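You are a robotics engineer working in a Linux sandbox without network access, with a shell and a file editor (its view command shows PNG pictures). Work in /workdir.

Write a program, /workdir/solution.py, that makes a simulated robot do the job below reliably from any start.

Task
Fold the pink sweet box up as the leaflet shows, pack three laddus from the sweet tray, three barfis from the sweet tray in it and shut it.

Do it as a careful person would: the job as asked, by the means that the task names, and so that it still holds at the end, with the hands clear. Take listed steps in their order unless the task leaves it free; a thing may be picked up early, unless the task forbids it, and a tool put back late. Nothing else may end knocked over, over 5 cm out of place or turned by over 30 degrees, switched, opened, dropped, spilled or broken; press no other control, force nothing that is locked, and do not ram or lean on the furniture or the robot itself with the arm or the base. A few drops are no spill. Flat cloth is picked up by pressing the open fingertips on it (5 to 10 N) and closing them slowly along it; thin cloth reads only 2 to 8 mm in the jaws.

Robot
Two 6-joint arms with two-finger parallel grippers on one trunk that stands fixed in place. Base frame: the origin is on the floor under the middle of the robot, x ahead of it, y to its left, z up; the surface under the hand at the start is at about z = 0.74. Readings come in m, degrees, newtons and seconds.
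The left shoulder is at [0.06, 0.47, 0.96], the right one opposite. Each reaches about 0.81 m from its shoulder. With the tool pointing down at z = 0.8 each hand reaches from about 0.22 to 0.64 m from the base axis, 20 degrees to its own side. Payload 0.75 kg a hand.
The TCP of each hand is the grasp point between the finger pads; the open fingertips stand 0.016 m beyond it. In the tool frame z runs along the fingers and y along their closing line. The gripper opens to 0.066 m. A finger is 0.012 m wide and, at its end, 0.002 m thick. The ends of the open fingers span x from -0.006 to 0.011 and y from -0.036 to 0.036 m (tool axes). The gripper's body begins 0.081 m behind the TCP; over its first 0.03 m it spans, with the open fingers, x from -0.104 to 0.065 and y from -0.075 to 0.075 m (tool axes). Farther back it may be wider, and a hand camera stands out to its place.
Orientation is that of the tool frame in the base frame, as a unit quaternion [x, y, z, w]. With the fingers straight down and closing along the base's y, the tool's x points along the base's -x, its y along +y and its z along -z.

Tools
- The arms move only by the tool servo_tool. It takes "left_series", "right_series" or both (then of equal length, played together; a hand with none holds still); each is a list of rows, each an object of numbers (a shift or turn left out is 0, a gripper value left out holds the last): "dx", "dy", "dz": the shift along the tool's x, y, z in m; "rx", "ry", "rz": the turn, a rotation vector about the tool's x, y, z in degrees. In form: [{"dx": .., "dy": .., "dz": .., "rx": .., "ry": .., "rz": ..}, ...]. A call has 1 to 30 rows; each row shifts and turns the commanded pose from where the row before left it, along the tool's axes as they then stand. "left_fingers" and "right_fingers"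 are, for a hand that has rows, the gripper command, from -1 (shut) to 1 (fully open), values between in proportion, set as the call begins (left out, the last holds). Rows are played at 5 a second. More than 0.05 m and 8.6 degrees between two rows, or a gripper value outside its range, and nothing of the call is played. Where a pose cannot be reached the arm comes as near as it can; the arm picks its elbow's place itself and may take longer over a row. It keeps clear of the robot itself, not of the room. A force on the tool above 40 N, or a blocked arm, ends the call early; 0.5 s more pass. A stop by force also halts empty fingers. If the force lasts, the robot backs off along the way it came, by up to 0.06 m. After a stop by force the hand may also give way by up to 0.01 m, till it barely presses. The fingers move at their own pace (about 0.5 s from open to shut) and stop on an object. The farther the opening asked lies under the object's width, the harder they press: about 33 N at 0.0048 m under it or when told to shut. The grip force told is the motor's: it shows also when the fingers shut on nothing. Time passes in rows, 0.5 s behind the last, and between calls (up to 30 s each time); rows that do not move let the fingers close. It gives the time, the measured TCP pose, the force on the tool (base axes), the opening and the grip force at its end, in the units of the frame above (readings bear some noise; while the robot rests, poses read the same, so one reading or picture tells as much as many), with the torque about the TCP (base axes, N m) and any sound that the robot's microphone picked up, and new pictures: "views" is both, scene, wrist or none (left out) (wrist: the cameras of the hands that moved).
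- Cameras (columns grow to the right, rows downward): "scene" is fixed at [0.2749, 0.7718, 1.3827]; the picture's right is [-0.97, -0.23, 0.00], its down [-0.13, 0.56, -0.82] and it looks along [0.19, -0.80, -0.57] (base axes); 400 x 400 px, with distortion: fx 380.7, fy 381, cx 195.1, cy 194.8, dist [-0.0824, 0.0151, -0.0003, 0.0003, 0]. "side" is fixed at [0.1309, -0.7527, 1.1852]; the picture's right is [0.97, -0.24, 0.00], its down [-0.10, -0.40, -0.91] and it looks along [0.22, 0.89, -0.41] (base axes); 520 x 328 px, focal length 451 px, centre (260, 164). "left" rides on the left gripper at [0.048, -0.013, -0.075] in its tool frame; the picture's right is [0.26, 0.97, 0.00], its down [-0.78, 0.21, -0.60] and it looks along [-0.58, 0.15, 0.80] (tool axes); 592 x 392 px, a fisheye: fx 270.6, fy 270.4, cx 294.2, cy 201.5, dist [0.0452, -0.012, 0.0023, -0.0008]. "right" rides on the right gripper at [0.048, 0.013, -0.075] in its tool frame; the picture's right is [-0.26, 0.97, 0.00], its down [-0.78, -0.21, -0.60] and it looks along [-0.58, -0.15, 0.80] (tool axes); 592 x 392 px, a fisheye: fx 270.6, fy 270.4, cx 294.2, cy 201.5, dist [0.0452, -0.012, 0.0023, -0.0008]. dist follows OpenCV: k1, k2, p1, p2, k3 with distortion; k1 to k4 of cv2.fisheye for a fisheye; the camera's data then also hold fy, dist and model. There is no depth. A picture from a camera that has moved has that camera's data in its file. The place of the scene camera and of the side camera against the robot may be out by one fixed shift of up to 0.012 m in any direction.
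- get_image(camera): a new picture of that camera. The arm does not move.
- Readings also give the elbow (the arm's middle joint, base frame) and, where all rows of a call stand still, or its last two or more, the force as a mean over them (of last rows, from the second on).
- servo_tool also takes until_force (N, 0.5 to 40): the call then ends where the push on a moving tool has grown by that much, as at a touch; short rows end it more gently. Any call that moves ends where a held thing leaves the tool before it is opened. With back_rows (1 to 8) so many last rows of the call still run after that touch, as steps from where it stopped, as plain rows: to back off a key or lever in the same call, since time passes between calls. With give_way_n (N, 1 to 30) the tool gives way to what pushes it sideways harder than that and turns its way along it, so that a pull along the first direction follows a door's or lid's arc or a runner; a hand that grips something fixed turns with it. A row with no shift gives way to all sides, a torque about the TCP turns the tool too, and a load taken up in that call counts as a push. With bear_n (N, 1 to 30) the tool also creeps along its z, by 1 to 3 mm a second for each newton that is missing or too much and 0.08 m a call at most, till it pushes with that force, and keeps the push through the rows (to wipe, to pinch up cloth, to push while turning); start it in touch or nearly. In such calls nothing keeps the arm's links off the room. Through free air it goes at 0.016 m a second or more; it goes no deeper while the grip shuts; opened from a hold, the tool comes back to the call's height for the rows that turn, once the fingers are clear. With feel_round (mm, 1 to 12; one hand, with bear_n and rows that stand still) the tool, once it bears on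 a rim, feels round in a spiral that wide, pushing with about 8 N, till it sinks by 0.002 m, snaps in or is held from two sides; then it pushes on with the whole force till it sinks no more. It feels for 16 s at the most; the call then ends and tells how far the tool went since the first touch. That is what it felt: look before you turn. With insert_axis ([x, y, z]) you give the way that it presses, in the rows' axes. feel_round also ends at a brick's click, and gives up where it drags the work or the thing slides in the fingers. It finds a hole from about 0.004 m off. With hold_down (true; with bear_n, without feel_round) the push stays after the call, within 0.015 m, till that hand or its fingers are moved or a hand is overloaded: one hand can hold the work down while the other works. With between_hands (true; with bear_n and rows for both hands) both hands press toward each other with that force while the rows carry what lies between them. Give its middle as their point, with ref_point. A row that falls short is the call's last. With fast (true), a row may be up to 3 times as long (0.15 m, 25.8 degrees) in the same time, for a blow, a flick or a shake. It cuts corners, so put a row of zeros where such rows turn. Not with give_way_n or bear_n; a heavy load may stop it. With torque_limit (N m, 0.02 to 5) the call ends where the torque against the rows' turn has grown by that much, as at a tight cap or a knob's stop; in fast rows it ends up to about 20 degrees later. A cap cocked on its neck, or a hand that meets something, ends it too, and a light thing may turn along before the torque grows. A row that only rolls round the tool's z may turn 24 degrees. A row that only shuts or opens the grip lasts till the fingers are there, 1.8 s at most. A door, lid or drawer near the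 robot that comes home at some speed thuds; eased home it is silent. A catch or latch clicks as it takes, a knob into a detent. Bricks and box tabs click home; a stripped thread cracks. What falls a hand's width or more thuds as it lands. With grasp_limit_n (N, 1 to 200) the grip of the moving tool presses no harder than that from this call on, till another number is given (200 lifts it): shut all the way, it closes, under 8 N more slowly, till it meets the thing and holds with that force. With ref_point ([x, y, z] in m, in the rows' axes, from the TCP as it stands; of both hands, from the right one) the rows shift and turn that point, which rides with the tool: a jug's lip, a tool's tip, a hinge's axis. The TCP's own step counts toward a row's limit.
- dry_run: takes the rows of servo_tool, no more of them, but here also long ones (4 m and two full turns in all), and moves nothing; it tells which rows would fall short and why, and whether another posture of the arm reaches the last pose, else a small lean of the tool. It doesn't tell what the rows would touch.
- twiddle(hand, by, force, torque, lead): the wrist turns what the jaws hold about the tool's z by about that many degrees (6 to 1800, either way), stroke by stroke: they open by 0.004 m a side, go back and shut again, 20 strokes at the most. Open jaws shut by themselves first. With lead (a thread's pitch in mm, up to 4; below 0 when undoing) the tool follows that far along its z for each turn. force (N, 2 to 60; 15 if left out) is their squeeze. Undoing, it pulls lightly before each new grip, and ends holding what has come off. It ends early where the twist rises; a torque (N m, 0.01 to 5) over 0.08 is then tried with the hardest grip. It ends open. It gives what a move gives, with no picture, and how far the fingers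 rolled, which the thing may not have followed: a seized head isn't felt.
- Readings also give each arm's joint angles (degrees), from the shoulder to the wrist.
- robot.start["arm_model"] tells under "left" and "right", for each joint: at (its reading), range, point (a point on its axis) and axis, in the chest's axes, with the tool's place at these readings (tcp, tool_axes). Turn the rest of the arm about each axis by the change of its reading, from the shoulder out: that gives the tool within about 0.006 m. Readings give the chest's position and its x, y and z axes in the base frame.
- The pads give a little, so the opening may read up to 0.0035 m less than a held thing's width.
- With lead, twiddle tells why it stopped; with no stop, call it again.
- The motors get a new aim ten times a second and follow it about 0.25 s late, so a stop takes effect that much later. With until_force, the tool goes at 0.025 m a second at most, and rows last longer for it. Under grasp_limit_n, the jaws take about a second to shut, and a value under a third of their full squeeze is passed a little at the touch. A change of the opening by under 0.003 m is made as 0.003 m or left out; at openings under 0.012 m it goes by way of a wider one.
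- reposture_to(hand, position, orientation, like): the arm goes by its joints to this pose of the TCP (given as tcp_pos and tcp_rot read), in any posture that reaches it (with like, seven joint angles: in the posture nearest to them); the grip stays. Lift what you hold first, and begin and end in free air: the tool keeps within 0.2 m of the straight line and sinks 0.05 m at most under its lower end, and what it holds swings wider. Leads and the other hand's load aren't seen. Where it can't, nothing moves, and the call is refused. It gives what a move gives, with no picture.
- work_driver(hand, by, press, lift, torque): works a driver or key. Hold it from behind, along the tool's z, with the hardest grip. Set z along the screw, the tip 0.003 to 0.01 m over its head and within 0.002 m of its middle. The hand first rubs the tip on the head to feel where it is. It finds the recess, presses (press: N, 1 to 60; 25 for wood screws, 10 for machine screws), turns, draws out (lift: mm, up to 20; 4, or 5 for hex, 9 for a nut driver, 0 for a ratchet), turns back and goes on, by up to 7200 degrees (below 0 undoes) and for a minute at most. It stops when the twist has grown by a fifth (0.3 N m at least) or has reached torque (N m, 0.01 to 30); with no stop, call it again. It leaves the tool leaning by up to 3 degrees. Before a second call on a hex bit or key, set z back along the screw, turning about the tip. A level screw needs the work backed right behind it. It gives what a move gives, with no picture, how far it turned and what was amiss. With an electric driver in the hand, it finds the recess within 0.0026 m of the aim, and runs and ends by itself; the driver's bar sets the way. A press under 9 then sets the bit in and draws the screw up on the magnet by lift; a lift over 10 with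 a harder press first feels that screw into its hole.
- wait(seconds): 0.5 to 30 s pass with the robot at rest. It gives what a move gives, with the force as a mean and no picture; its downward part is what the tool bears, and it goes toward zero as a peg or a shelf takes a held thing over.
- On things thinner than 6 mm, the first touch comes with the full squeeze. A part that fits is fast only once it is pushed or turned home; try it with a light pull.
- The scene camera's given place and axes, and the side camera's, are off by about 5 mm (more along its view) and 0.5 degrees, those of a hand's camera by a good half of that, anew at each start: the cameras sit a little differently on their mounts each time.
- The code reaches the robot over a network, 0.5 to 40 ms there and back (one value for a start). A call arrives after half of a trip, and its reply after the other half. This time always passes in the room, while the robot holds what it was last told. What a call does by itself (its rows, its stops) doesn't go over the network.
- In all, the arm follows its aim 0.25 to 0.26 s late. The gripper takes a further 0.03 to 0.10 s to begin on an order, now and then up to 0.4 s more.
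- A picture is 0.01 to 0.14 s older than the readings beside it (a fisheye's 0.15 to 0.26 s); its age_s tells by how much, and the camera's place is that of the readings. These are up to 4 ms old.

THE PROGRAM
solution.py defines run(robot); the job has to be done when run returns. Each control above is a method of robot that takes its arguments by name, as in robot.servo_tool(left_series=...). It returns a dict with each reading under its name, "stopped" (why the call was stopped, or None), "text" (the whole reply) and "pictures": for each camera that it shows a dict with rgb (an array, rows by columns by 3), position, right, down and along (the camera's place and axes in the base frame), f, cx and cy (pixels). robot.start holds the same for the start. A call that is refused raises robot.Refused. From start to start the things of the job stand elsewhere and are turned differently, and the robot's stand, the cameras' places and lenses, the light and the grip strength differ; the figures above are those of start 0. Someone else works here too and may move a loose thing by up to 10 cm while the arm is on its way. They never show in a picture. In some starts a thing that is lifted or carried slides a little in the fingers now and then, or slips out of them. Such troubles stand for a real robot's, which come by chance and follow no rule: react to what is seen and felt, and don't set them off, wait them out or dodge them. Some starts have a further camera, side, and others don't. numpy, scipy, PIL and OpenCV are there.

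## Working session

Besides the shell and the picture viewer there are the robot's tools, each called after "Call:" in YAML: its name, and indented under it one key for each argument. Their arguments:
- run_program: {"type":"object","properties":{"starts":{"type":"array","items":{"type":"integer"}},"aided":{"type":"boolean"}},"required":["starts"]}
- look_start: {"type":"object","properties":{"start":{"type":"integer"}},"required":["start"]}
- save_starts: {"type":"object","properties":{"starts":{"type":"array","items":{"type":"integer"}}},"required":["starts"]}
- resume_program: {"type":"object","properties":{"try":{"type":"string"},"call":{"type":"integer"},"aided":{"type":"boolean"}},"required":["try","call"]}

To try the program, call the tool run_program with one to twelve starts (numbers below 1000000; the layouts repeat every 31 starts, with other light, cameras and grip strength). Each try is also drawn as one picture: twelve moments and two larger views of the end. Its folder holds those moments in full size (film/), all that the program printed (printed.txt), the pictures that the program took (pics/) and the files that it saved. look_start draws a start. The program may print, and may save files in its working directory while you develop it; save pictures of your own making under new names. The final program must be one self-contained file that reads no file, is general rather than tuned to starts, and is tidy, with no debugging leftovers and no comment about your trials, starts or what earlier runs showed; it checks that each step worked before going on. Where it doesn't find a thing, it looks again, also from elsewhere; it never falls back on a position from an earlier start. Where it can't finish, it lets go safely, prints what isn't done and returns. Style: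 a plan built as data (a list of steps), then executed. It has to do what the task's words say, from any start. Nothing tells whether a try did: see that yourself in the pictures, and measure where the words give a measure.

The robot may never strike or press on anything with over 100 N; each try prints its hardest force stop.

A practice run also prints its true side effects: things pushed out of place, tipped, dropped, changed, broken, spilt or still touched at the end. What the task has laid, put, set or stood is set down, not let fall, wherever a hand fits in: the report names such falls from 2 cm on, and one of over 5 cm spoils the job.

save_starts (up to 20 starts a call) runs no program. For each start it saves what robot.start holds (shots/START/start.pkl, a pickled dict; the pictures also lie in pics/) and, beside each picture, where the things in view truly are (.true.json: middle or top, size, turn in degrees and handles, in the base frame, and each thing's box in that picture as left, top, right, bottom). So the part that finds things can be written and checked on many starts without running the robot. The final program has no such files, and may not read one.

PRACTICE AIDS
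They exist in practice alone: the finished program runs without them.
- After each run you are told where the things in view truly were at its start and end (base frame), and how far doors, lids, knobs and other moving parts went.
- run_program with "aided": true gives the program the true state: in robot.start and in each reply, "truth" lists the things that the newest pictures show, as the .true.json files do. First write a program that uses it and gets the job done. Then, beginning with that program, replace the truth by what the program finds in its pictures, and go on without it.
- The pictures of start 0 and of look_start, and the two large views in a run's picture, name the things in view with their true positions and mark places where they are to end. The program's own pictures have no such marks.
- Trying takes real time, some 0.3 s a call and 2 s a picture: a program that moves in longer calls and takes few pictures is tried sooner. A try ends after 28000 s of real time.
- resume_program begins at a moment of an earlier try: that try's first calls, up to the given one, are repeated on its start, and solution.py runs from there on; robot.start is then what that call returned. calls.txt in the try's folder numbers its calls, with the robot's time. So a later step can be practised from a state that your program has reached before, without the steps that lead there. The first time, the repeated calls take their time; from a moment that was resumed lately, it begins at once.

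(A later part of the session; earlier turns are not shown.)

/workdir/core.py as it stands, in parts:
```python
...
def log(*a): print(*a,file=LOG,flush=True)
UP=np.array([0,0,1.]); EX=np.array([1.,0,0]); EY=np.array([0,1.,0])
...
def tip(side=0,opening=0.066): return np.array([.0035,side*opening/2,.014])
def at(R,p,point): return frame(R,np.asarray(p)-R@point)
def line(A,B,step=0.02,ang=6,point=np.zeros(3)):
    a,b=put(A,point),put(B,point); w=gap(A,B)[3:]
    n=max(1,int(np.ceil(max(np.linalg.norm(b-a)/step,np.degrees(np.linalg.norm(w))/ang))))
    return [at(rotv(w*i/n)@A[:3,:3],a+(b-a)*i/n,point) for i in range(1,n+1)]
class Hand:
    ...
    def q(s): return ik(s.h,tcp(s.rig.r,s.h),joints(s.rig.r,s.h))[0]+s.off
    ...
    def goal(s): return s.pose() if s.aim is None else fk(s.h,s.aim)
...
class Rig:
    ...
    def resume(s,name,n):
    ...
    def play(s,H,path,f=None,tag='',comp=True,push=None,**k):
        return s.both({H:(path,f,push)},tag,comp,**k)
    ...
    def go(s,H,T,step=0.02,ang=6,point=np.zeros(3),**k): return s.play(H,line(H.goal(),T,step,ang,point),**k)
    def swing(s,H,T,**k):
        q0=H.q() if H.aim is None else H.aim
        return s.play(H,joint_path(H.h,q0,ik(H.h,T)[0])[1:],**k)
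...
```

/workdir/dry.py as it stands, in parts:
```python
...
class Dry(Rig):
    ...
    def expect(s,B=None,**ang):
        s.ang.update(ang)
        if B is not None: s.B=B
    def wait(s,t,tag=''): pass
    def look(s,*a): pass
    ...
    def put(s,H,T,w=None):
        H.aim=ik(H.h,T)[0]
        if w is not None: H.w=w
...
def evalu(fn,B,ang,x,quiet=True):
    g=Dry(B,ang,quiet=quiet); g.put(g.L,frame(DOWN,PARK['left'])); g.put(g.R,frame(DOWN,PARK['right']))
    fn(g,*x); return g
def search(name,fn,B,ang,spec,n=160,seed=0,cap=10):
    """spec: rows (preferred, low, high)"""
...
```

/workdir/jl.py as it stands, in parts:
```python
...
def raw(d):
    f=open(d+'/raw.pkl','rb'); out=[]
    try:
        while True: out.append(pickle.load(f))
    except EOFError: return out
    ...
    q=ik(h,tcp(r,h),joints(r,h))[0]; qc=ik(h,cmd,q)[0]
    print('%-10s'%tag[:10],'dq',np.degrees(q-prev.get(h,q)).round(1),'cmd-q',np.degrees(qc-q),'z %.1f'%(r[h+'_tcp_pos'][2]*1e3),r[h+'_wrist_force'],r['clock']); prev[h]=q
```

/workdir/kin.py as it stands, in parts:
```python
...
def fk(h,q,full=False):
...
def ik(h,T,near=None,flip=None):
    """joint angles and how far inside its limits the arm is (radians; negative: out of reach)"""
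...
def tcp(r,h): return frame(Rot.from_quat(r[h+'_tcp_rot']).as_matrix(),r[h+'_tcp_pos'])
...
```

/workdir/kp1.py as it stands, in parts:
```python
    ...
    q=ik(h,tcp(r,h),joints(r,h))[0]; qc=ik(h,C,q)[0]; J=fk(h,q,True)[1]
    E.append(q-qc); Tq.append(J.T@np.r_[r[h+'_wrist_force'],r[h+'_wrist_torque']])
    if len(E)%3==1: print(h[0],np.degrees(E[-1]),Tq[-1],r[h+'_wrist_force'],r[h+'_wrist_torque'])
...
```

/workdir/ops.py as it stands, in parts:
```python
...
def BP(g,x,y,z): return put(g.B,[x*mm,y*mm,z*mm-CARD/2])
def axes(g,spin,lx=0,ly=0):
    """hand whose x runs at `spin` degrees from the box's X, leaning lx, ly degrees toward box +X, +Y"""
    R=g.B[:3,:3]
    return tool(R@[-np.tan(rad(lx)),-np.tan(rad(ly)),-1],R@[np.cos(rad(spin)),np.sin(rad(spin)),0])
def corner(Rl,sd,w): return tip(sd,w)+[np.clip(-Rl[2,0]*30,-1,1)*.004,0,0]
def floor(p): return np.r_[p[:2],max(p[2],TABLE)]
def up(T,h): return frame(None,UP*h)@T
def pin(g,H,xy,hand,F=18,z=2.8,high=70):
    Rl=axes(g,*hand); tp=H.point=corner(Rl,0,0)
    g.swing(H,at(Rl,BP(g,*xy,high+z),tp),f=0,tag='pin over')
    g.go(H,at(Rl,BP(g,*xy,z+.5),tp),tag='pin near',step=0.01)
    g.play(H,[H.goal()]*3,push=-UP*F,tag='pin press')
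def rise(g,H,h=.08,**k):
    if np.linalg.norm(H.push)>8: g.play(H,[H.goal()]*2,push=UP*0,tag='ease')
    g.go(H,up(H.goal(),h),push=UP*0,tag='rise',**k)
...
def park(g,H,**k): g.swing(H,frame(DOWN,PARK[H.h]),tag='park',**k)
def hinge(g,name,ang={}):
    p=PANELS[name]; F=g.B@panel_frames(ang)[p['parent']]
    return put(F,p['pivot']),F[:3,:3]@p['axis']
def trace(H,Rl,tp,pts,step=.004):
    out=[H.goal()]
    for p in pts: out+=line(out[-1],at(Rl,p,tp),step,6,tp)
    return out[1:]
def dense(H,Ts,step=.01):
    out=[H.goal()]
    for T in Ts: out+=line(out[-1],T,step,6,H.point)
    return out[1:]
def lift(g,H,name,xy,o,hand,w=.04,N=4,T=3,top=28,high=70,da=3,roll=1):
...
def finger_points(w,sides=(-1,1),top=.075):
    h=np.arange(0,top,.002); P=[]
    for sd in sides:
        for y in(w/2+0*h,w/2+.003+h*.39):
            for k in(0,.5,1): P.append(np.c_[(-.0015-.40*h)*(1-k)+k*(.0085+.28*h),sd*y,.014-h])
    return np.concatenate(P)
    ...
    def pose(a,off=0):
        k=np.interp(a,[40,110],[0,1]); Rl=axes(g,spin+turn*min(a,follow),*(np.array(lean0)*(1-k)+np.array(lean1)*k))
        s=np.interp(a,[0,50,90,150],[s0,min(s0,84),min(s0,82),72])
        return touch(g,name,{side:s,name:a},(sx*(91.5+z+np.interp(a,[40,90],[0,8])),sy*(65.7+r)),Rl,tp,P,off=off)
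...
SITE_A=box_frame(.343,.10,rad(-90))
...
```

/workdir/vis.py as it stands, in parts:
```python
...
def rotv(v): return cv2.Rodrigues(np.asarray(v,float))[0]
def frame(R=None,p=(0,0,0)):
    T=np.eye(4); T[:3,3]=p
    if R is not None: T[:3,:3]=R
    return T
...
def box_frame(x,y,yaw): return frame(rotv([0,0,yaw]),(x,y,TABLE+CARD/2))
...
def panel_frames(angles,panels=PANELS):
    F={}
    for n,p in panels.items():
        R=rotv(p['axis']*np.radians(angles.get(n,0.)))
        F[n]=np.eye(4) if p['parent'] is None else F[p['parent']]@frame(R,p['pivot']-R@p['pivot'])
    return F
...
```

Call:
run_program:
  starts: [0]
  aided: true

```text
start 0: the program ran to its end; ended at 229 s after 109 calls; force stops 0; side effects: none; picture: runs/024_start0/film.png
truly, at the start (base frame, m): pink sweet box middle [0.381, 0.105, 0.741], turned -58.0 degrees; laddu middle [0.314, -0.228, 0.76], turned -97.0 degrees; pink sweet box inside top [0.383, 0.106, 0.743], turned -58.0 degrees; laddu middle [0.464, -0.22, 0.76], turned -177.0 degrees; laddu middle [0.389, -0.224, 0.76], turned -137.0 degrees; barfi middle [0.46, -0.144, 0.754], turned 89.0 degrees; barfi middle [0.385, -0.148, 0.754], turned 94.0 degrees; barfi middle [0.31, -0.152, 0.754], turned 99.0 degrees; sweet tray middle [0.387, -0.186, 0.747], turned 93.0 degrees; pink sweet box front wall middle [0.304, 0.056, 0.741], turned to -0.0 degrees (shut 90.0, open 0.0); pink sweet box wall top middle [0.282, 0.043, 0.741], turned to -0.0 degrees (shut 90.0, open 0.0); pink sweet box inner wall middle [0.26, 0.029, 0.741], turned to 0.0 degrees (shut 90.0, open 0.0); pink sweet box left front ear middle [0.241, 0.152, 0.741], turned to -0.0 degrees (shut 90.0, open 0.0); pink sweet box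 left side middle [0.321, 0.202, 0.741], turned to 0.0 degrees (shut 90.0, open 0.0); pink sweet box right front ear middle [0.362, -0.041, 0.741], turned to -0.0 degrees (shut 90.0, open 0.0); pink sweet box right side middle [0.442, 0.008, 0.741], turned to 0.0 degrees (shut 90.0, open 0.0)
truly, at the end (base frame, m): pink sweet box middle [0.351, 0.094, 0.742], turned -85.0 degrees; laddu middle [0.314, -0.228, 0.76], turned -97.0 degrees; pink sweet box inside top [0.352, 0.094, 0.743], turned -85.0 degrees; laddu middle [0.464, -0.22, 0.76], turned -177.0 degrees; laddu middle [0.389, -0.224, 0.76], turned -137.0 degrees; barfi middle [0.46, -0.144, 0.754], turned 89.0 degrees; barfi middle [0.385, -0.148, 0.754], turned 94.0 degrees; barfi middle [0.31, -0.152, 0.754], turned 99.0 degrees; sweet tray middle [0.387, -0.186, 0.747], turned 93.0 degrees; pink sweet box left side middle [0.342, 0.193, 0.763], turned to 69.5 degrees (shut 90.0, open 0.0); pink sweet box left back ear middle [0.416, 0.177, 0.771], turned to 74.8 degrees (shut 90.0, open 0.0); pink sweet box left front ear middle [0.278, 0.161, 0.773], turned to 87.4 degrees (shut 90.0, open 0.0); pink sweet box right side middle [0.359, -0.004, 0.763], turned to 71.0 degrees (shut 90.0, open 0.0); pink sweet box right front ear middle [0.288, 0.016, 0.772], turned to 82.2 degrees (shut 90.0, open 0.0); pink sweet box left lid wing middle [0.522, 0.213, 0.742], turned to 0.1 degrees (shut 90.0, open 0.0); pink sweet box right back ear middle [0.427, 0.025, 0.771], turned to 79.6 degrees (shut 90.0, open 0.0)
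truly, parts that move: pink sweet box front wall turns from 90 (shut) to 0 (open) degrees: -0 at the start, -0 to -0 on the way, 0 at the end; pink sweet box wall top turns from 90 (shut) to 0 (open) degrees: -0 at the start, -0 to -0 on the way, -0 at the end; pink sweet box inner wall turns from 90 (shut) to 0 (open) degrees: 0 at the start, 0 to 0 on the way, -0 at the end; pink sweet box left front ear turns from 90 (shut) to 0 (open) degrees: -0 at the start, -9.5 to 148.2 on the way, 87.4 at the end; pink sweet box left side turns from 90 (shut) to 0 (open) degrees: 0 at the start, 0 to 139 on the way, 69.5 at the end; pink sweet box right front ear turns from 90 (shut) to 0 (open) degrees: -0 at the start, -11.6 to 139.4 on the way, 82.2 at the end; pink sweet box right side turns from 90 (shut) to 0 (open) degrees: 0 at the start, 0 to 140 on the way, 71 at the end; pink sweet box lid turns from 90 (shut) to 0 (open) degrees: -0 at the start, -0 to -0 on the way, 0 at the end
```

```bash
cd /workdir && ./lg | grep -v " over e\| meet "
```

```text
6 l carry e-0.1,2.1,-1.4|2.7 F-1,11,20 r carry e3.5,-4.3,0.9|2.1 F6,-2,13 354,92,-81  
7 l carry e8.5,16.0,-1.8|2.8 F-3,13,21 r carry e15.2,-17.2,0.6|2.5 F1,-17,26 353,93,-82  {'right hand out of reach, ': "row 3 (row 3: the arm would me
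8 l carry e16.4,22.5,-1.4|3.0 F2,15,25 r carry e22.5,-31.0,0.6|2.5 F2,-12,24 351,93,-84  {'right hand out of reach, ': "row 1 (row 1: the arm would me
12    look scene 349,93,-85  | 
21 l arc e0.7,0.2,-0.6|1.2 F-4,12,0 o41.4 4.7 349,93,-85 sideL=23 
22 l off e3.2,-1.1,2.8|0.7 F2,-1,-2 o40.0 0.0 349,93,-85 sideL=6 
25 l up e3.4,-1.7,2.6|1.3 F-2,6,1 o40.3 1.7 349,93,-85 sideL=87 
27 wait 12 349,92,-85 sideL=139 bearL=-10 fearL=-10
28 l back e3.4,-1.1,3.5|0.8 F3,-1,-2 o40.0 0.1 349,92,-85 sideL=83 bearL=-1 fearL=-1 
41 r arc e-0.2,-0.4,-1.8|2.2 F-2,-16,1 o41.4 4.3 349,93,-86 sideR=23 
42 r off e2.3,0.6,-0.6|0.7 F2,4,-2 o40.0 0.0 349,93,-86 sideR=6 
45 r up e2.2,1.0,2.6|1.5 F-1,-7,1 o40.3 2.2 350,94,-85 sideR=88 
47 wait 12 350,94,-85 sideR=140 bearR=-12 fearR=-12
48 r back e0.9,0.6,0.7|0.5 F4,4,-2 o40.0 0.0 350,94,-85 sideR=83 bearR=-1 fearR=-1 
52    look scene 350,94,-85  | sideL=82 sideR=83
58 r fearR e1.6,-1.0,0.7|0.4 F-2,-4,-0 o45.1 0.2 350,94,-85 fearR=29 
59 r fearR e-0.2,0.1,-1.6|0.3 F2,4,-2 o45.1 0.9 350,94,-85 fearR=85 sideR=81 
60 r fearR e-2.0,3.4,2.6|0.7 F-3,-3,1 o45.1 0.5 350,94,-85 fearR=139 sideR=76 
61 wait 8 350,94,-85 
62 r back e0.7,1.0,1.6|0.6 F-3,-4,0 o45.1 0.1 350,94,-85 fearR=82 
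71 r bearR e6.3,-5.6,-4.3|1.0 F4,3,-3 o45.1 0.2 350,94,-85 bearR=19 sideR=77 
72 r bearR e4.0,-3.4,-2.6|0.4 F4,4,-2 o45.1 0.3 350,94,-85 bearR=79 sideR=73 
73 r bearR e5.5,-2.8,1.1|0.8 F5,3,-1 o45.1 0.5 350,94,-85 bearR=135 sideR=71 
74 wait 8 350,94,-85 
75 r back e1.7,-0.7,1.4|0.4 F-3,-4,0 o45.1 0.1 350,94,-85 bearR=80 
85 l fearL e3.9,1.3,-0.7|0.7 F-3,2,-0 o45.1 0.7 351,94,-85 fearL=31 sideL=84 
86 l fearL e3.7,-3.0,1.8|1.0 F-1,-1,-3 o45.1 0.5 351,94,-85 fearL=96 
87 l fearL e3.7,-3.1,3.1|1.2 F-1,1,2 o45.1 0.2 351,94,-85 fearL=148 sideL=79 
88 wait 8 351,94,-85 
89 l back e3.5,0.2,-0.8|0.6 F-0,0,1 o44.8 0.0 351,94,-85 fearL=87 sideL=77 
98 l bearL e5.6,2.4,0.4|0.7 F3,-1,-3 o45.1 0.7 351,94,-85 bearL=22 
99 l bearL e5.1,1.1,0.9|0.7 F3,-2,-3 o45.1 0.4 351,94,-85 bearL=77 sideL=72 
100 l bearL e6.7,-0.4,2.0|0.7 F4,-2,-1 o45.1 0.1 351,94,-85 bearL=125 sideL=69 
101 wait 8 351,94,-85 bearL=128
102 l back e2.8,-1.2,1.8|0.5 F-2,1,1 o44.8 0.0 351,94,-85 bearL=75 sideL=70 
108    look scene 351,94,-85  | sideL=70 fearL=87 bearL=75 sideR=71 fearR=82 bearR=80
109    look side 351,94,-85  | sideL=70 fearL=87 bearL=75 sideR=71 fearR=82 bearR=80
9 l ease e-3.4,-6.6,0.5|1.0 F-1,0,4 o0.0 25.9 r ease e-3.3,1.6,0.1|0.4 F-2,-2,5 o0.0 24.7 349,93,742,-85  {'stopped': 'stopped in row 2 (left hand): the arm was blocked (hand on something outside); the commanded pose is 
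```

```bash
cd /workdir
cat >> ops.py <<'E'
def shift(g,H,name,goals,spin=-90,lean=(0,0),y=0,z=22,w=.035):
    sx=-1 if name=='sideL' else 1; tp=H.point=tip(0,0)
    Rl=axes(g,spin,*lean); x0=sx*(91.5+35*np.cos(rad(g.ang[name])))
    g.swing(H,at(Rl,BP(g,x0,y,85),tp),f=w,tag='grip over')
    g.play(H,dense(H,[at(Rl,BP(g,x0,y,z),tp),at(Rl,BP(g,sx*92,y,z),tp)]),tag='grip down')
    g.play(H,[H.goal()]*3,f=.001,tag='grip')
    K=inv(g.B)@H.goal(); Bs=[g.B]
    for B in goals: Bs+=line(Bs[-1],B,.008,2.5)
    g.play(H,[B@K for B in Bs[1:]],tag='shift'); g.expect(Bs[-1])
    g.play(H,[H.goal()]*2,f=.025,tag='let go'); rise(g,H,.06)
def chain_pts(g,f,t,i,r):
    F=g.B@panel_frames({'front':f,'top':t,'inner':i})['inner']
    return put(F,[0,-.1208-r*mm,-CARD/2])
SITE_B=box_frame(.35,.145,rad(-20))
E
cat > d2.py <<'E'
from dry import *
from ops import *
A=dict(sideL=80,sideR=80,fearL=85,fearR=85,bearL=80,bearR=80)
def f(g):
    shift(g,g.L,'sideL',[box_frame(.33,.115,rad(-70)),box_frame(.34,.145,rad(-45)),SITE_B])
    pin(g,g.L,(0,-5),(180,0,26))
    lift(g,g.R,'front',(0,-165),(0,-1),(180,0,-9))
evalu(f,SITE_A,A,[],quiet=False)
for sp in (0,180):
  def f(g):
    print(sp); pin(g,g.L,(0,50),(sp,0,28)); H=g.R; tp=H.point=tip(0,0)
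    for ws in(0,180):
      g.swing(H,at(axes(g,ws,0,-8),BP(g,0,-120,85),tp),tag='w%d'%ws,f=.04)
      for y,z in((-52,50),(-52,12),(-66,12)): g.go(H,at(axes(g,ws,0,-8),BP(g,0,y,z),tp),tag='w%d %d'%(ws,z))
      rise(g,H)
  evalu(f,SITE_B,A,[],quiet=False)
E
python3 d2.py
```

```text
   r arc {'jump': 8, 'q2': -7, 'q3': -11, 'arms': 5}
   r off {'jump': 0, 'arms': 15}
0
   r w0 12 {'q2': 1}
   r w180 12 {'q2': 0}
180
   r w0 12 {'q2': 1}
   r w180 12 {'q2': 0}
```

```bash
cd /workdir && python3 - <<'E'
s=open('ops.py').read()
s=s.replace("SITE_B=box_frame(.35,.145,rad(-20))","SITE_B=box_frame(.315,.128,rad(-10))")
s+='''
def meet_edge(g,H,xy,o,Rl,w,N,high=70):
    sd=np.sign(Rl[:,1]@o); tp=corner(Rl,sd,w); H.point=tp; e=BP(g,*xy,0)
    g.swing(H,at(Rl,e+o*.007+UP*high*mm,tp),tag='over',f=w)
    g.play(H,trace(H,Rl,tp,[e+o*.006+UP*.01],.015)+[at(Rl,e+o*.006+UP*z,tp) for z in(.006,.003,.0005)],tag='down')
    g.play(H,[H.goal()]*2,push=-UP*6,tag='press')
    g.play(H,trace(H,Rl,tp,[e+UP*.0003],.0015),push=-o*(N+3.6)-UP*6,tag='meet')
    g.play(H,[H.goal()]*2,push=-o*N-UP*1,tag='push')
    return tp
def front_up(g,H,N=2.5,w=.05):
    X,Y=g.B[:3,0],g.B[:3,1]; o=-Y; Rl=axes(g,180,0,-9); tp=meet_edge(g,H,(0,-165),o,Rl,w,N)
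    d=put(H.pose(),tp)-chain_pts(g,0,0,0,44.2); core.log('edge off',g.B[:3,:3].T@d*1e3)
    U=np.linspace(0,1,12)[1:]; Q=[rotv(-X*rad(32*u)) for u in U]
    g.play(H,[at(rotv(-X*rad(28*u))@Rl,chain_pts(g,14*u,10*u,8*u,44.2-2*u)+q@d,tp) for u,q in zip(U,Q)],push=[q@(-o*N+UP*1.5) for q in Q],tag='arc')
    g.expect(front=5,top=2,inner=2)
    Rl=axes(g,180,0,-13)
    g.play(H,dense(H,[at(Rl,put(H.goal(),tp)+o*.016,tp)]),push=UP*0,tag='off')
    deep=.011
    g.play(H,trace(H,Rl,tp,[floor(chain_pts(g,4,2,2,44.2)+o*.008-UP*deep),floor(chain_pts(g,4,2,2,44.2)-UP*deep)],.005),tag='behind')
    for U in(np.linspace(.08,.3,6),np.linspace(.35,.55,5)):
        g.play(H,[at(Rl,floor(chain_pts(g,88*u,32*u,28*u,42)-UP*deep),tp) for u in U],push=-o*1.5+UP*1,tag='up')
    g.play(H,[at(Rl,chain_pts(g,90*u,32*u,28*u,32),tp) for u in np.linspace(.6,1,8)],tag='up'); g.expect(front=90,top=30,inner=28)
'''
open('ops.py','w').write(s)
E
cat > d2.py <<'E'
from dry import *
from ops import *
A=dict(sideL=80,sideR=80,fearL=85,fearR=85,bearL=80,bearR=80)
def f(g):
    shift(g,g.L,'sideL',[box_frame(.33,.115,rad(-70)),box_frame(.33,.145,rad(-40)),SITE_B])
    pin(g,g.L,(0,15),(180,0,30))
    front_up(g,g.R)
evalu(f,SITE_A,A,[],quiet=False)
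E
python3 d2.py
```

```text
   l shift {'plat': 9}
   l let go {'plat': 0}
   l rise {'plat': 5}
   r arc {'arms': 16}
   r up {'arms': 2}
```

```bash
cd /workdir && python3 - <<'E'
s=open('ops.py').read()
s=s.replace("def front_up(g,H,N=2.5,w=.05)","def front_up(g,H,N=2.5,w=.042)").replace("Rl=axes(g,180,0,-13)","Rl=axes(g,180,0,-16)")
s=s.replace("g.play(H,[at(Rl,chain_pts(g,90*u,32*u,28*u,32),tp) for u in np.linspace(.6,1,8)],tag='up')","g.play(H,[at(axes(g,180,0,-16-20*(u-.6)),chain_pts(g,90*u,32*u,28*u,32),tp) for u in np.linspace(.6,1,8)],tag='up')")
open('ops.py','w').write(s)
E
cat > body.py <<'E'
from ops import *
def f(g):
    shift(g,g.L,'sideR',[box_frame(.33,.115,rad(-70)),box_frame(.33,.145,rad(-40)),SITE_B]); g.look('scene')
    pin(g,g.L,(0,28),(180,0,31))
    front_up(g,g.R); g.look('scene'); g.wait(8)
    H=g.R
    g.play(H,dense(H,[at(H.goal()[:3,:3],chain_pts(g,90*u,32*u,28*u,32),H.point) for u in(.9,.8,.7,.6,.5)]),push=UP*0,tag='back'); g.look('scene')
E
cat > d2.py <<'E'
from dry import *
from body import *
A=dict(sideL=80,sideR=80,fearL=85,fearR=85,bearL=80,bearR=80)
evalu(f,SITE_A,A,[],quiet=False)
E
python3 d2.py
cat > solution.py <<'E'
import sys; sys.path.insert(0,'/workdir')
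from body import *
def run(robot):
    g=Rig(robot).resume('024_start0',108); f(g)
E
```

```text
   r up {'arms': 12}
   r back {'arms': 18}
```

Call:
resume_program:
  try: "024_start0"
  call: 108
  aided: true

```text
start 0: the program ran to its end; ended at 283 s after 26 calls; force stops 0; side effects: sweet box is still touched; picture: runs/025_start0/film.png
truly, at the start (base frame, m): pink sweet box middle [0.381, 0.105, 0.741], turned -58.0 degrees; laddu middle [0.314, -0.228, 0.76], turned -97.0 degrees; pink sweet box inside top [0.383, 0.106, 0.743], turned -58.0 degrees; laddu middle [0.464, -0.22, 0.76], turned -177.0 degrees; laddu middle [0.389, -0.224, 0.76], turned -137.0 degrees; barfi middle [0.46, -0.144, 0.754], turned 89.0 degrees; barfi middle [0.385, -0.148, 0.754], turned 94.0 degrees; barfi middle [0.31, -0.152, 0.754], turned 99.0 degrees; sweet tray middle [0.387, -0.186, 0.747], turned 93.0 degrees; pink sweet box front wall middle [0.304, 0.056, 0.741], turned to -0.0 degrees (shut 90.0, open 0.0); pink sweet box wall top middle [0.282, 0.043, 0.741], turned to -0.0 degrees (shut 90.0, open 0.0); pink sweet box inner wall middle [0.26, 0.029, 0.741], turned to 0.0 degrees (shut 90.0, open 0.0); pink sweet box left front ear middle [0.241, 0.152, 0.741], turned to -0.0 degrees (shut 90.0, open 0.0); pink sweet box left side middle [0.321, 0.202, 0.741], turned to 0.0 degrees (shut 90.0, open 0.0); pink sweet box right front ear middle [0.362, -0.041, 0.741], turned to -0.0 degrees (shut 90.0, open 0.0); pink sweet box right side middle [0.442, 0.008, 0.741], turned to 0.0 degrees (shut 90.0, open 0.0)
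truly, at the end (base frame, m): pink sweet box middle [0.321, 0.123, 0.741], turned -10.0 degrees; laddu middle [0.314, -0.228, 0.76], turned -97.0 degrees; pink sweet box inside top [0.322, 0.124, 0.743], turned -10.0 degrees; laddu middle [0.464, -0.22, 0.76], turned -177.0 degrees; laddu middle [0.389, -0.224, 0.76], turned -137.0 degrees; barfi middle [0.46, -0.144, 0.754], turned 89.0 degrees; barfi middle [0.385, -0.148, 0.754], turned 94.0 degrees; barfi middle [0.31, -0.152, 0.754], turned 99.0 degrees; pink sweet box back wall middle [0.338, 0.213, 0.742], turned to 0.0 degrees (shut 90.0, open 0.0); pink sweet box right back ear middle [0.402, 0.18, 0.767], turned to 79.6 degrees (shut 90.0, open 0.0); pink sweet box front wall middle [0.305, 0.032, 0.742], turned to 0.0 degrees (shut 90.0, open 0.0); pink sweet box wall top middle [0.3, 0.007, 0.742], turned to 7.7 degrees (shut 90.0, open 0.0); pink sweet box left back ear middle [0.259, 0.208, 0.771], turned to 74.7 degrees (shut 90.0, open 0.0); pink sweet box right side middle [0.414, 0.106, 0.764], turned to 83.6 degrees (shut 90.0, open 0.0); pink sweet box right front ear middle [0.374, 0.043, 0.767], turned to 82.2 degrees (shut 90.0, open 0.0); pink sweet box inner wall middle [0.296, -0.018, 0.745], turned to -1.5 degrees (shut 90.0, open 0.0)
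truly, parts that move: pink sweet box front wall turns from 90 (shut) to 0 (open) degrees: -0 at the start, -0 to 11.4 on the way, 0 at the end; pink sweet box wall top turns from 90 (shut) to 0 (open) degrees: -0 at the start, -0.1 to 15.2 on the way, 7.7 at the end; pink sweet box inner wall turns from 90 (shut) to 0 (open) degrees: 0 at the start, -1.5 to 13.9 on the way, -1.5 at the end; pink sweet box left front ear turns from 90 (shut) to 0 (open) degrees: -0 at the start, -9.5 to 148.2 on the way, 87.2 at the end; pink sweet box left side turns from 90 (shut) to 0 (open) degrees: 0 at the start, 0 to 139 on the way, 69.5 at the end; pink sweet box right front ear turns from 90 (shut) to 0 (open) degrees: -0 at the start, -11.6 to 139.4 on the way, 82.2 at the end; pink sweet box right side turns from 90 (shut) to 0 (open) degrees: 0 at the start, 0 to 140 on the way, 83.6 at the end; pink sweet box lid turns from 90 (shut) to 0 (open) degrees: -0 at the start, -0 to -0 on the way, 0 at the end
```

```bash
cd /workdir && ./lg 170
```

```text
resumed 108 228.7 228.8 [0.1 0.1 0.2 0.  0.3 0. ]
109 l grip over e1.7,0.2,-0.5|0.9 F-5,4,-0 o34.8 0.1 351,94,-85  
111 l grip e3.4,1.5,-3.0|0.9 F3,-5,0 o1.9 32.9 349,95,-84 sideR=90 
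113 l shift e3.4,0.2,-1.4|0.5 F2,-3,0 o1.9 32.8 321,122,743,-10,tilt1  
114 l let go e3.5,1.1,-0.3|0.5 F3,-3,-2 o24.8 0.0 321,122,-10 sideR=84 
116    look scene 321,122,-10  | sideL=70 fearL=87 bearL=75 sideR=84 fearR=82 bearR=80
120 r over e-0.5,-0.1,1.7|0.6 F-1,-1,1 o42.5 0.0 321,122,-10  
123 r meet e0.0,2.2,0.9|1.2 F-2,-8,8 o43.3 2.4 321,122,-10  
edge off [-0.7  2.5  1. ]
125 r arc e0.2,-1.2,-0.7|0.7 F-6,-12,1 o43.7 3.9 321,122,-10 inner=10 top=11 front=11 
126 r off e0.6,1.4,1.8|0.5 F2,3,-2 o42.5 0.1 321,123,-10 inner=-0 top=-0 front=0 
128 r up e1.4,-5.6,-1.5|0.8 F-3,-9,2 o43.7 4.4 321,123,-10 inner=14 top=15 front=11 
129 r up e-0.7,3.2,3.8|1.2 F-1,-2,-0 o42.5 0.1 321,123,-10 front=0 top=8 
130 r up e-1.0,3.3,5.7|1.1 F-2,-2,0 o42.5 0.0 321,123,-10  
131    look scene 321,123,-10  | top=8 inner=14 sideL=70 fearL=87 bearL=75 sideR=84 fearR=82 bearR=80
132 wait 8 321,123,-10 
133 r back e-0.0,1.1,0.8|0.8 F2,4,-1 o42.5 0.0 321,123,-10 inner=-2 
134    look scene 321,123,-10  | top=8 inner=-2 sideL=70 fearL=87 bearL=75 sideR=84 fearR=82 bearR=80
```

```bash
cd /workdir
python3 - <<'E'
s=open('ops.py').read()
s=s.replace("SITE_B=box_frame(.315,.128,rad(-10))","SITE_B=box_frame(.336,.123,rad(-20))")
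s=s[:s.index("def front_up(")]
s+='''def front_up(g,H,spin=-90,ly=-4,N=5,w=.066,top=52,roll=.3,y=-106):
    X,Y=g.B[:3,0],g.B[:3,1]; o=X; Rl=axes(g,spin,10,ly); tp=meet_edge(g,H,(91.5,y),o,Rl,w,N)
    c,ax=hinge(g,'front'); e=put(H.pose(),tp)-c; core.log('edge at',put(inv(g.B),c+e)*1e3)
    for A in(np.r_[2,np.arange(5,24,3)],np.arange(27,top+1,4)):
        Q=[rotv(ax*rad(a)) for a in A]
        g.play(H,[at(rotv(ax*rad(a*roll))@Rl,c+q@e,tp) for q,a in zip(Q,A)],push=[-o*(N+min(a/15,2))+q@UP*3*min(1,.5+a/20) for q,a in zip(Q,A)],tag='arc')
        g.expect(front=A[-1])
    g.play(H,dense(H,[frame(None,o*.008)@H.goal()]),push=UP*0,tag='off'); g.expect(front=.5*(top-6))
    rise(g,H,.07)
def chain_yz(f,t,i,r):
    return put(panel_frames({'front':f,'top':t,'inner':i})['inner'],[0,-.1208-r*mm,-CARD/2])[1:]*1e3+[0,1.4]
def front_wall(g,H,rest,spin=180,hold=6):
    """closed fingers push the front wall upright"""
    tp=H.point=tip(0,0); Rl=axes(g,spin,0,-38)
    P=finger_points(0)
def roll(g,H,spin=180,w=.04):
    pass
'''
open('ops.py','w').write(s)
E
cat > d1.py <<'E'
from dry import *
from ops import *
import sys
A=dict(sideL=84,sideR=84,fearL=85,fearR=85,bearL=80,bearR=80)
def f(sp):
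  def f(g,px,py,ps,plx,ply,ly):
    pin(g,g.L,(px,py),(ps,plx,ply)); front_up(g,g.R,sp,ly)
  return f
sp=int(sys.argv[1])
search(sp,f(sp),SITE_B,A,[(-30,-50,10),(0,-30,25),(180,90,300),(-10,-30,10),(20,0,35),(-2,-12,2)],n=150)
E
export OMP_NUM_THREADS=1; time (python3 d1.py -90 & python3 d1.py 90; wait)
```

```text
90 [-31, 7, 224, -5, 21, -12] {'q2': 2, 'q6': -1, 'q3': -2}
-90 [-40, 10, 300, -5, 23, -12] {'q2': -3, 'q3': -14}
real	0m35.210s
user	1m8.736s
sys	0m0.457s
```

```bash
cd /workdir && sed -i 's/def front_up(g,H,spin=-90,ly=-4,N=5,w=.066,top=52,roll=.3,y=-106)/def front_up(g,H,spin=-90,ly=0,N=5,w=.066,top=48,roll=0,y=-107)/; s/Rl=axes(g,spin,10,ly); tp=meet_edge/Rl=axes(g,spin,11,ly); tp=meet_edge/' ops.py && cat > d1.py <<'E'
from dry import *
from ops import *
import sys
A=dict(sideL=84,sideR=84,fearL=85,fearR=85,bearL=80,bearR=80)
for B in((.336,.123,-20),(.345,.125,-26),(.355,.125,-32),(.365,.122,-38)):
  for sp in(-90,90):
    def f(g): pin(g,g.L,(-35,7),(-90,-12,18)); front_up(g,g.R,sp)
    g=evalu(f,box_frame(B[0],B[1],rad(B[2])),A,[]); print(B,sp,{k:round(v) for k,v in g.stat.items() if v<12},BP(g,-87.5,-165,0)[0].round(3),BP(g,87.5,-165,0)[1].round(3))
E
python3 d1.py
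```

```text
(0.336, 0.123, -20) -90 {'q2': 7, 'q5': 0, 'q3': 11, 'box': 11} 0.197 -0.062
(0.336, 0.123, -20) 90 {'q2': 9, 'q6': 4, 'q5': 0, 'box': 11} 0.197 -0.062
(0.345, 0.125, -26) -90 {'q2': 9, 'q5': 4, 'box': 11} 0.194 -0.062
(0.345, 0.125, -26) 90 {'q2': 11, 'q6': -1, 'q5': 4, 'box': 11} 0.194 -0.062
(0.355, 0.125, -32) -90 {'q2': 11, 'q5': 9, 'box': 11} 0.193 -0.061
(0.355, 0.125, -32) 90 {'q6': -7, 'q5': 9, 'box': 11} 0.193 -0.061
(0.365, 0.122, -38) -90 {'box': 11} 0.194 -0.062
(0.365, 0.122, -38) 90 {'q6': -12, 'box': 11} 0.194 -0.062
```

```bash
cd /workdir && python3 - <<'E'
s=open('ops.py').read()
s=s[:s.index("def front_wall(")]
s+='''def roll(g,H,rest=22,spin=180,w=.042):
    sd=np.sign(axes(g,spin)[:,1]@g.B[:3,1]); tp=H.point=tip(sd,w); deep=18
    def pose(f,t,i,back=0):
        a=f+t+i; Rl=axes(g,spin,0,np.interp(a,[60,180],[-14,-5]))
        if a<104:
            y,z=chain_yz(f,t,i,44); return at(Rl,BP(g,0,y-back,z),tp+[0,sd*(.003+.39*deep*mm),-deep*mm])
        y,z=chain_yz(f,t,i,np.interp(a,[104,150],[44-deep,32])); n=np.array([-np.sin(rad(a)),-np.cos(rad(a))])
        return at(Rl,BP(g,0,y+1.5*n[0],z+1.5*n[1]),tp+[0,sd*.0015,0])
    g.swing(H,up(pose(rest,0,0,14),.04),f=w,tag='roll over')
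    g.play(H,dense(H,[pose(rest,0,0,12)]),tag='roll down')
    st=lambda u:(rest+(92-rest)*u,34*u,28*u)
    for U in(np.linspace(0,.5,6),np.linspace(.6,1,5)):
        g.play(H,dense(H,[pose(*st(u)) for u in U],.008),push=g.B[:3,1]*3,tag='wall'); g.expect(**dict(zip(('front','top','inner'),st(U[-1]))))
    g.play(H,dense(H,[pose(92,34+14*u,28+14*u) for u in(.5,1)],.008),push=-UP*4,tag='top'); g.expect(front=92,top=48,inner=42)
    H.point=tp=tip(0,0)
    for wd,z,ly in((42,38,-3),(33,27,-1),(25,20,0),(17,16,0),(0,15,0)):
        g.play(H,dense(H,[at(axes(g,spin,0,ly),BP(g,0,-71+max(wd,10)/2,z),tp)],.004),f=wd*mm,push=-UP*4*(wd>20),tag='inner%d'%wd)
    g.expect(front=90,top=90,inner=90)
    g.wait(1)
    g.play(H,[H.goal()]*2,f=.025,tag='let go'); rise(g,H,.06)
'''
open('ops.py','w').write(s)
E
cat > body.py <<'E'
from ops import *
def f(g):
    shift(g,g.L,'sideL',[],y=0); 
    shift(g,g.L,'sideR',[box_frame(.33,.115,rad(-70)),box_frame(.335,.13,rad(-40)),SITE_B]); g.look('scene')
    pin(g,g.L,(-35,7),(-90,-6,20))
    front_up(g,g.R); rise(g,g.L); g.look('scene')
    pin(g,g.L,(0,48),(180,0,30))
    roll(g,g.R); rise(g,g.L); park(g,g.L); park(g,g.R); g.look('scene'); g.look('side')
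E
sed -i 's/    g.play(H,\[B@K for B in Bs\[1:\]\],tag=.shift.); g.expect(Bs\[-1\])/    if goals: g.play(H,[B@K for B in Bs[1:]],tag="shift"); g.expect(Bs[-1])/' ops.py; python3 d2.py
```

```text
   l pin over {'arms': 12}
   l pin near {'arms': 17}
   r inner42 {'arms': 17}
   r inner33 {'arms': 12}
   r inner25 {'arms': 13}
   r inner17 {'arms': 16}
```

```bash
cd /workdir && sed -i 's/front_up(g,g.R); rise(g,g.L); g.look/front_up(g,g.R); park(g,g.R); rise(g,g.L); g.look/; s/pin(g,g.L,(0,48),(180,0,30))/pin(g,g.L,(0,54),(180,0,33))/' body.py && python3 d2.py
```

```text
(no output)
```

Call:
resume_program:
  try: "024_start0"
  call: 108
  aided: true

```text
start 0: the program ran to its end; ended at 308 s after 50 calls; force stops 0; side effects: none; picture: runs/026_start0/film.png
truly, at the start (base frame, m): pink sweet box middle [0.381, 0.105, 0.741], turned -58.0 degrees; laddu middle [0.314, -0.228, 0.76], turned -97.0 degrees; pink sweet box inside top [0.383, 0.106, 0.743], turned -58.0 degrees; laddu middle [0.464, -0.22, 0.76], turned -177.0 degrees; laddu middle [0.389, -0.224, 0.76], turned -137.0 degrees; barfi middle [0.46, -0.144, 0.754], turned 89.0 degrees; barfi middle [0.385, -0.148, 0.754], turned 94.0 degrees; barfi middle [0.31, -0.152, 0.754], turned 99.0 degrees; sweet tray middle [0.387, -0.186, 0.747], turned 93.0 degrees; pink sweet box front wall middle [0.304, 0.056, 0.741], turned to -0.0 degrees (shut 90.0, open 0.0); pink sweet box wall top middle [0.282, 0.043, 0.741], turned to -0.0 degrees (shut 90.0, open 0.0); pink sweet box inner wall middle [0.26, 0.029, 0.741], turned to 0.0 degrees (shut 90.0, open 0.0); pink sweet box left front ear middle [0.241, 0.152, 0.741], turned to -0.0 degrees (shut 90.0, open 0.0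); pink sweet box left side middle [0.321, 0.202, 0.741], turned to 0.0 degrees (shut 90.0, open 0.0); pink sweet box right front ear middle [0.362, -0.041, 0.741], turned to -0.0 degrees (shut 90.0, open 0.0); pink sweet box right side middle [0.442, 0.008, 0.741], turned to 0.0 degrees (shut 90.0, open 0.0)
truly, at the end (base frame, m): pink sweet box middle [0.342, 0.118, 0.742], turned -20.0 degrees; laddu middle [0.314, -0.228, 0.76], turned -97.0 degrees; pink sweet box inside top [0.342, 0.119, 0.743], turned -20.0 degrees; laddu middle [0.464, -0.22, 0.76], turned -177.0 degrees; laddu middle [0.389, -0.224, 0.76], turned -137.0 degrees; barfi middle [0.46, -0.144, 0.754], turned 89.0 degrees; barfi middle [0.385, -0.148, 0.754], turned 94.0 degrees; barfi middle [0.31, -0.152, 0.754], turned 99.0 degrees; pink sweet box left lid wing middle [0.306, 0.323, 0.742], turned to 0.2 degrees (shut 90.0, open 0.0); sweet tray middle [0.387, -0.186, 0.747], turned 93.0 degrees; pink sweet box left back ear middle [0.301, 0.21, 0.767], turned to 74.7 degrees (shut 90.0, open 0.0); pink sweet box lid middle [0.403, 0.285, 0.742], turned to -0.0 degrees (shut 90.0, open 0.0); pink sweet box lid flap middle [0.431, 0.362, 0.742], turned to 0.0 degrees (shut 90.0, open 0.0); pink sweet box back wall middle [0.373, 0.204, 0.742], turned to 0.0 degrees (shut 90.0, open 0.0); pink sweet box left side middle [0.253, 0.15, 0.764], turned to 82.7 degrees (shut 90.0, open 0.0); pink sweet box right back ear middle [0.447, 0.154, 0.775], turned to 79.5 degrees (shut 90.0, open 0.0)
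truly, parts that move: pink sweet box front wall turns from 90 (shut) to 0 (open) degrees: -0 at the start, -0 to 0.6 on the way, 0.6 at the end; pink sweet box wall top turns from 90 (shut) to 0 (open) degrees: -0 at the start, -0 to -0 on the way, 0 at the end; pink sweet box inner wall turns from 90 (shut) to 0 (open) degrees: 0 at the start, 0 to 0 on the way, 0 at the end; pink sweet box left front ear turns from 90 (shut) to 0 (open) degrees: -0 at the start, -0 to 87.4 on the way, 87.2 at the end; pink sweet box left side turns from 90 (shut) to 0 (open) degrees: 0 at the start, 0 to 89.8 on the way, 82.7 at the end; pink sweet box right front ear turns from 90 (shut) to 0 (open) degrees: -0 at the start, -0 to 88.7 on the way, 66 at the end; pink sweet box right side turns from 90 (shut) to 0 (open) degrees: 0 at the start, 0 to 89.7 on the way, 50.8 at the end; pink sweet box left back ear turns from 90 (shut) to 0 (open) degrees: 74.8 at the start, 74.7 to 74.8 on the way, 74.7 at the end
```

```bash
cd /workdir && ./lg 190 | tail -22
```

```text
117 l shift e3.6,1.2,-2.0|0.6 F3,-4,1 o1.9 33.0 341,117,-20  
118 l let go e4.0,1.6,-1.1|0.6 F3,-3,-1 o24.8 0.1 341,117,-20 sideR=84 
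120    look scene 341,117,-20  | sideL=83 fearL=87 bearL=75 sideR=84 fearR=82 bearR=80
124 r over e0.2,-0.1,0.7|0.4 F-4,-4,-1 o65.9 0.1 341,117,-20  
127 r meet e1.9,1.7,2.2|4.4 F17,-6,6 o65.9 0.9 340,117,-20  
129 r arc e-58.6,38.7,6.6|6.3 F1,4,-2 o65.9 0.0 340,117,-21 fearR=89 
130 r arc e-54.9,37.3,8.2|6.9 F-3,-4,-0 o65.9 0.0 340,117,-21 fearR=82 
131 r off e-49.2,36.9,14.5|5.3 F-14,0,13 o63.3 0.0 341,118,-20 fearR=85 
136    look scene 341,117,-20  | sideL=83 fearL=87 bearL=75 sideR=51 fearR=66 bearR=80
140 r roll over e-2.2,-3.2,-1.4|0.4 F-1,-2,0 o41.8 0.0 341,117,-20  
142 r wall e1.1,3.9,3.1|1.4 F-2,-4,-0 o41.8 0.1 341,118,-20  
143 r wall e0.4,3.4,3.3|0.8 F-1,-5,0 o41.8 0.1 341,118,-20  
144 r top e0.6,-2.8,-6.5|0.7 F-3,-5,1 o41.8 0.2 341,118,-20  
145 r inner42 e0.9,-3.1,-6.8|0.8 F-3,-5,1 o41.8 0.1 341,118,-20  
146 r inner33 e1.5,-2.5,-7.0|0.7 F-4,-6,0 o32.9 0.1 341,118,-20  
147 r inner25 e0.5,-3.8,-8.1|0.8 F1,2,0 o24.8 0.0 341,118,-20  
148 r inner17 e2.2,-0.8,-2.3|0.3 F3,7,-2 o16.6 0.1 341,118,-20  
149 r inner0 e2.3,-0.2,-2.3|0.3 F4,6,-2 341,118,-20  
150 wait 1 341,118,-20 
151 r let go e2.1,-1.2,-2.3|0.2 F0,1,-2 o25.2 0.2 341,118,-20  
157    look scene 342,118,-20  | sideL=83 fearL=87 bearL=75 sideR=51 fearR=66 bearR=80
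158    look side 342,118,-20  | sideL=83 fearL=87 bearL=75 sideR=51 fearR=66 bearR=80
```

```bash
cd /workdir && cat jl.py kp1.py && cat > kp2.py <<'E'
from kin import *
from jl import raw
import glob
np.set_printoptions(suppress=True,precision=2,linewidth=200)
import matplotlib; matplotlib.use('Agg'); import matplotlib.pyplot as plt
fig,ax=plt.subplots(2,6,figsize=(16,6))
for k,hh in enumerate(('left','right')):
  E=[];Tq=[]
  for d in('runs/023_start0','runs/020_start0','runs/026_start0'):
    for h,tag,cmd,r in raw(d):
        if r['stopped'] or any('out of reach' in a for a in r): break
        if h!=hh or (d[5:8]=='026' and h=='left'): continue
        q=ik(h,tcp(r,h))[0]; qc=ik(h,cmd)[0]; J=fk(h,q,True)[1]
        E.append(qc-q); Tq.append(-J.T@np.r_[r[h+'_wrist_force'],r[h+'_wrist_torque']])
  E=np.array(E);Tq=np.array(Tq)
  for j in range(6):
    ax[k,j].plot(np.degrees(E[:,j]),Tq[:,j],'.'); p=np.polyfit(E[:,j],Tq[:,j],1); ax[k,j].set_title('%s %d kp=%.1f'%(hh,j+1,p[0])); ax[k,j].grid()
plt.tight_layout(); plt.savefig('v/a.png',dpi=80)
E
python3 kp2.py
```

```text
from kin import *
import pickle,sys
np.set_printoptions(suppress=True,precision=2,linewidth=220)
def raw(d):
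    f=open(d+'/raw.pkl','rb'); out=[]
    try:
        while True: out.append(pickle.load(f))
    except EOFError: return out
if __name__=='__main__':
  prev={}
  for h,tag,cmd,r in raw(sys.argv[1]):
    q=ik(h,tcp(r,h),joints(r,h))[0]; qc=ik(h,cmd,q)[0]
    print('%-10s'%tag[:10],'dq',np.degrees(q-prev.get(h,q)).round(1),'cmd-q',np.degrees(qc-q),'z %.1f'%(r[h+'_tcp_pos'][2]*1e3),r[h+'_wrist_force'],r['clock']); prev[h]=q
from kin import *
import pickle,glob,sys
np.set_printoptions(suppress=True,precision=2,linewidth=200)
def raw(d):
    f=open(d+'/raw.pkl','rb'); out=[]
    while True:
        try: out.append(pickle.load(f))
        except EOFError: return out
if __name__=='__main__':
  D=raw(sorted(glob.glob('runs/*'))[-1]); E=[];Tq=[]
  for h,tag,C,r in D:
    if tag!='press' or r['stopped']: continue
    q=ik(h,tcp(r,h),joints(r,h))[0]; qc=ik(h,C,q)[0]; J=fk(h,q,True)[1]
    E.append(q-qc); Tq.append(J.T@np.r_[r[h+'_wrist_force'],r[h+'_wrist_torque']])
    if len(E)%3==1: print(h[0],np.degrees(E[-1]),Tq[-1],r[h+'_wrist_force'],r[h+'_wrist_torque'])
  E,Tq=map(np.array,(E,Tq))
  for j in range(6):
    X=np.c_[E[:,j],np.ones(len(E))]; w=np.linalg.lstsq(X,Tq[:,j],rcond=None)[0]; print(j,w,(Tq[:,j]-X@w).std().round(3),Tq[:,j].std().round(3))Traceback (most recent call last):
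  File "/workdir/kp2.py", line 5, in <module>
    import matplotlib; matplotlib.use('Agg'); import matplotlib.pyplot as plt
    ^^^^^^^^^^^^^^^^^
ModuleNotFoundError: No module named 'matplotlib'
```

```bash
cd /workdir && cat > plot.py <<'E'
import cv2,numpy as np
def panel(series,title,w=250,h=210):
    im=np.full((h,w,3),255,np.uint8); X=np.concatenate([s[0] for s in series]); Y=np.concatenate([s[1] for s in series])
    x0,x1,y0,y1=X.min(),X.max()+1e-9,Y.min(),Y.max()+1e-9
    P=lambda x,y:(int(8+(x-x0)/(x1-x0)*(w-16)),int(h-20-(y-y0)/(y1-y0)*(h-42)))
    cv2.line(im,P(x0,0),P(x1,0),(200,200,200)); cv2.line(im,P(0,y0),P(0,y1),(200,200,200))
    for (x,y),c in zip(series,((200,0,0),(0,0,220),(0,150,0),(0,0,0),(200,0,200),(0,150,200))):
        for a,b in zip(x,y): cv2.circle(im,P(a,b),2,c,-1)
    cv2.putText(im,title,(3,12),0,.4,(0,0,0)); cv2.putText(im,'x %.2f..%.2f y %.2f..%.2f'%(x0,x1,y0,y1),(3,h-5),0,.4,(0,0,0)); cv2.rectangle(im,(0,0),(w-1,h-1),(0,0,0)); return im
def sheet(ims,cols,out='v/a.png'):
    while len(ims)%cols: ims.append(ims[0]*0)
    cv2.imwrite(out,np.vstack([np.hstack(ims[i:i+cols]) for i in range(0,len(ims),cols)]))
E
python3 - <<'E'
s=open('/workdir/kp2.py').read()
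s=s.replace("import matplotlib; matplotlib.use('Agg'); import matplotlib.pyplot as plt\nfig,ax=plt.subplots(2,6,figsize=(16,6))","from plot import *\nims=[]")
s=s[:s.index("    ax[k,j].plot")]+"    p=np.polyfit(E[:,j],Tq[:,j],1); ims.append(panel([(np.degrees(E[:,j]),Tq[:,j])],'%s %d kp=%.1f'%(hh,j+1,p[0])))\nsheet(ims,6)\n"
open('/workdir/kp2.py','w').write(s)
E
python3 kp2.py
```

```text
(no output)
```

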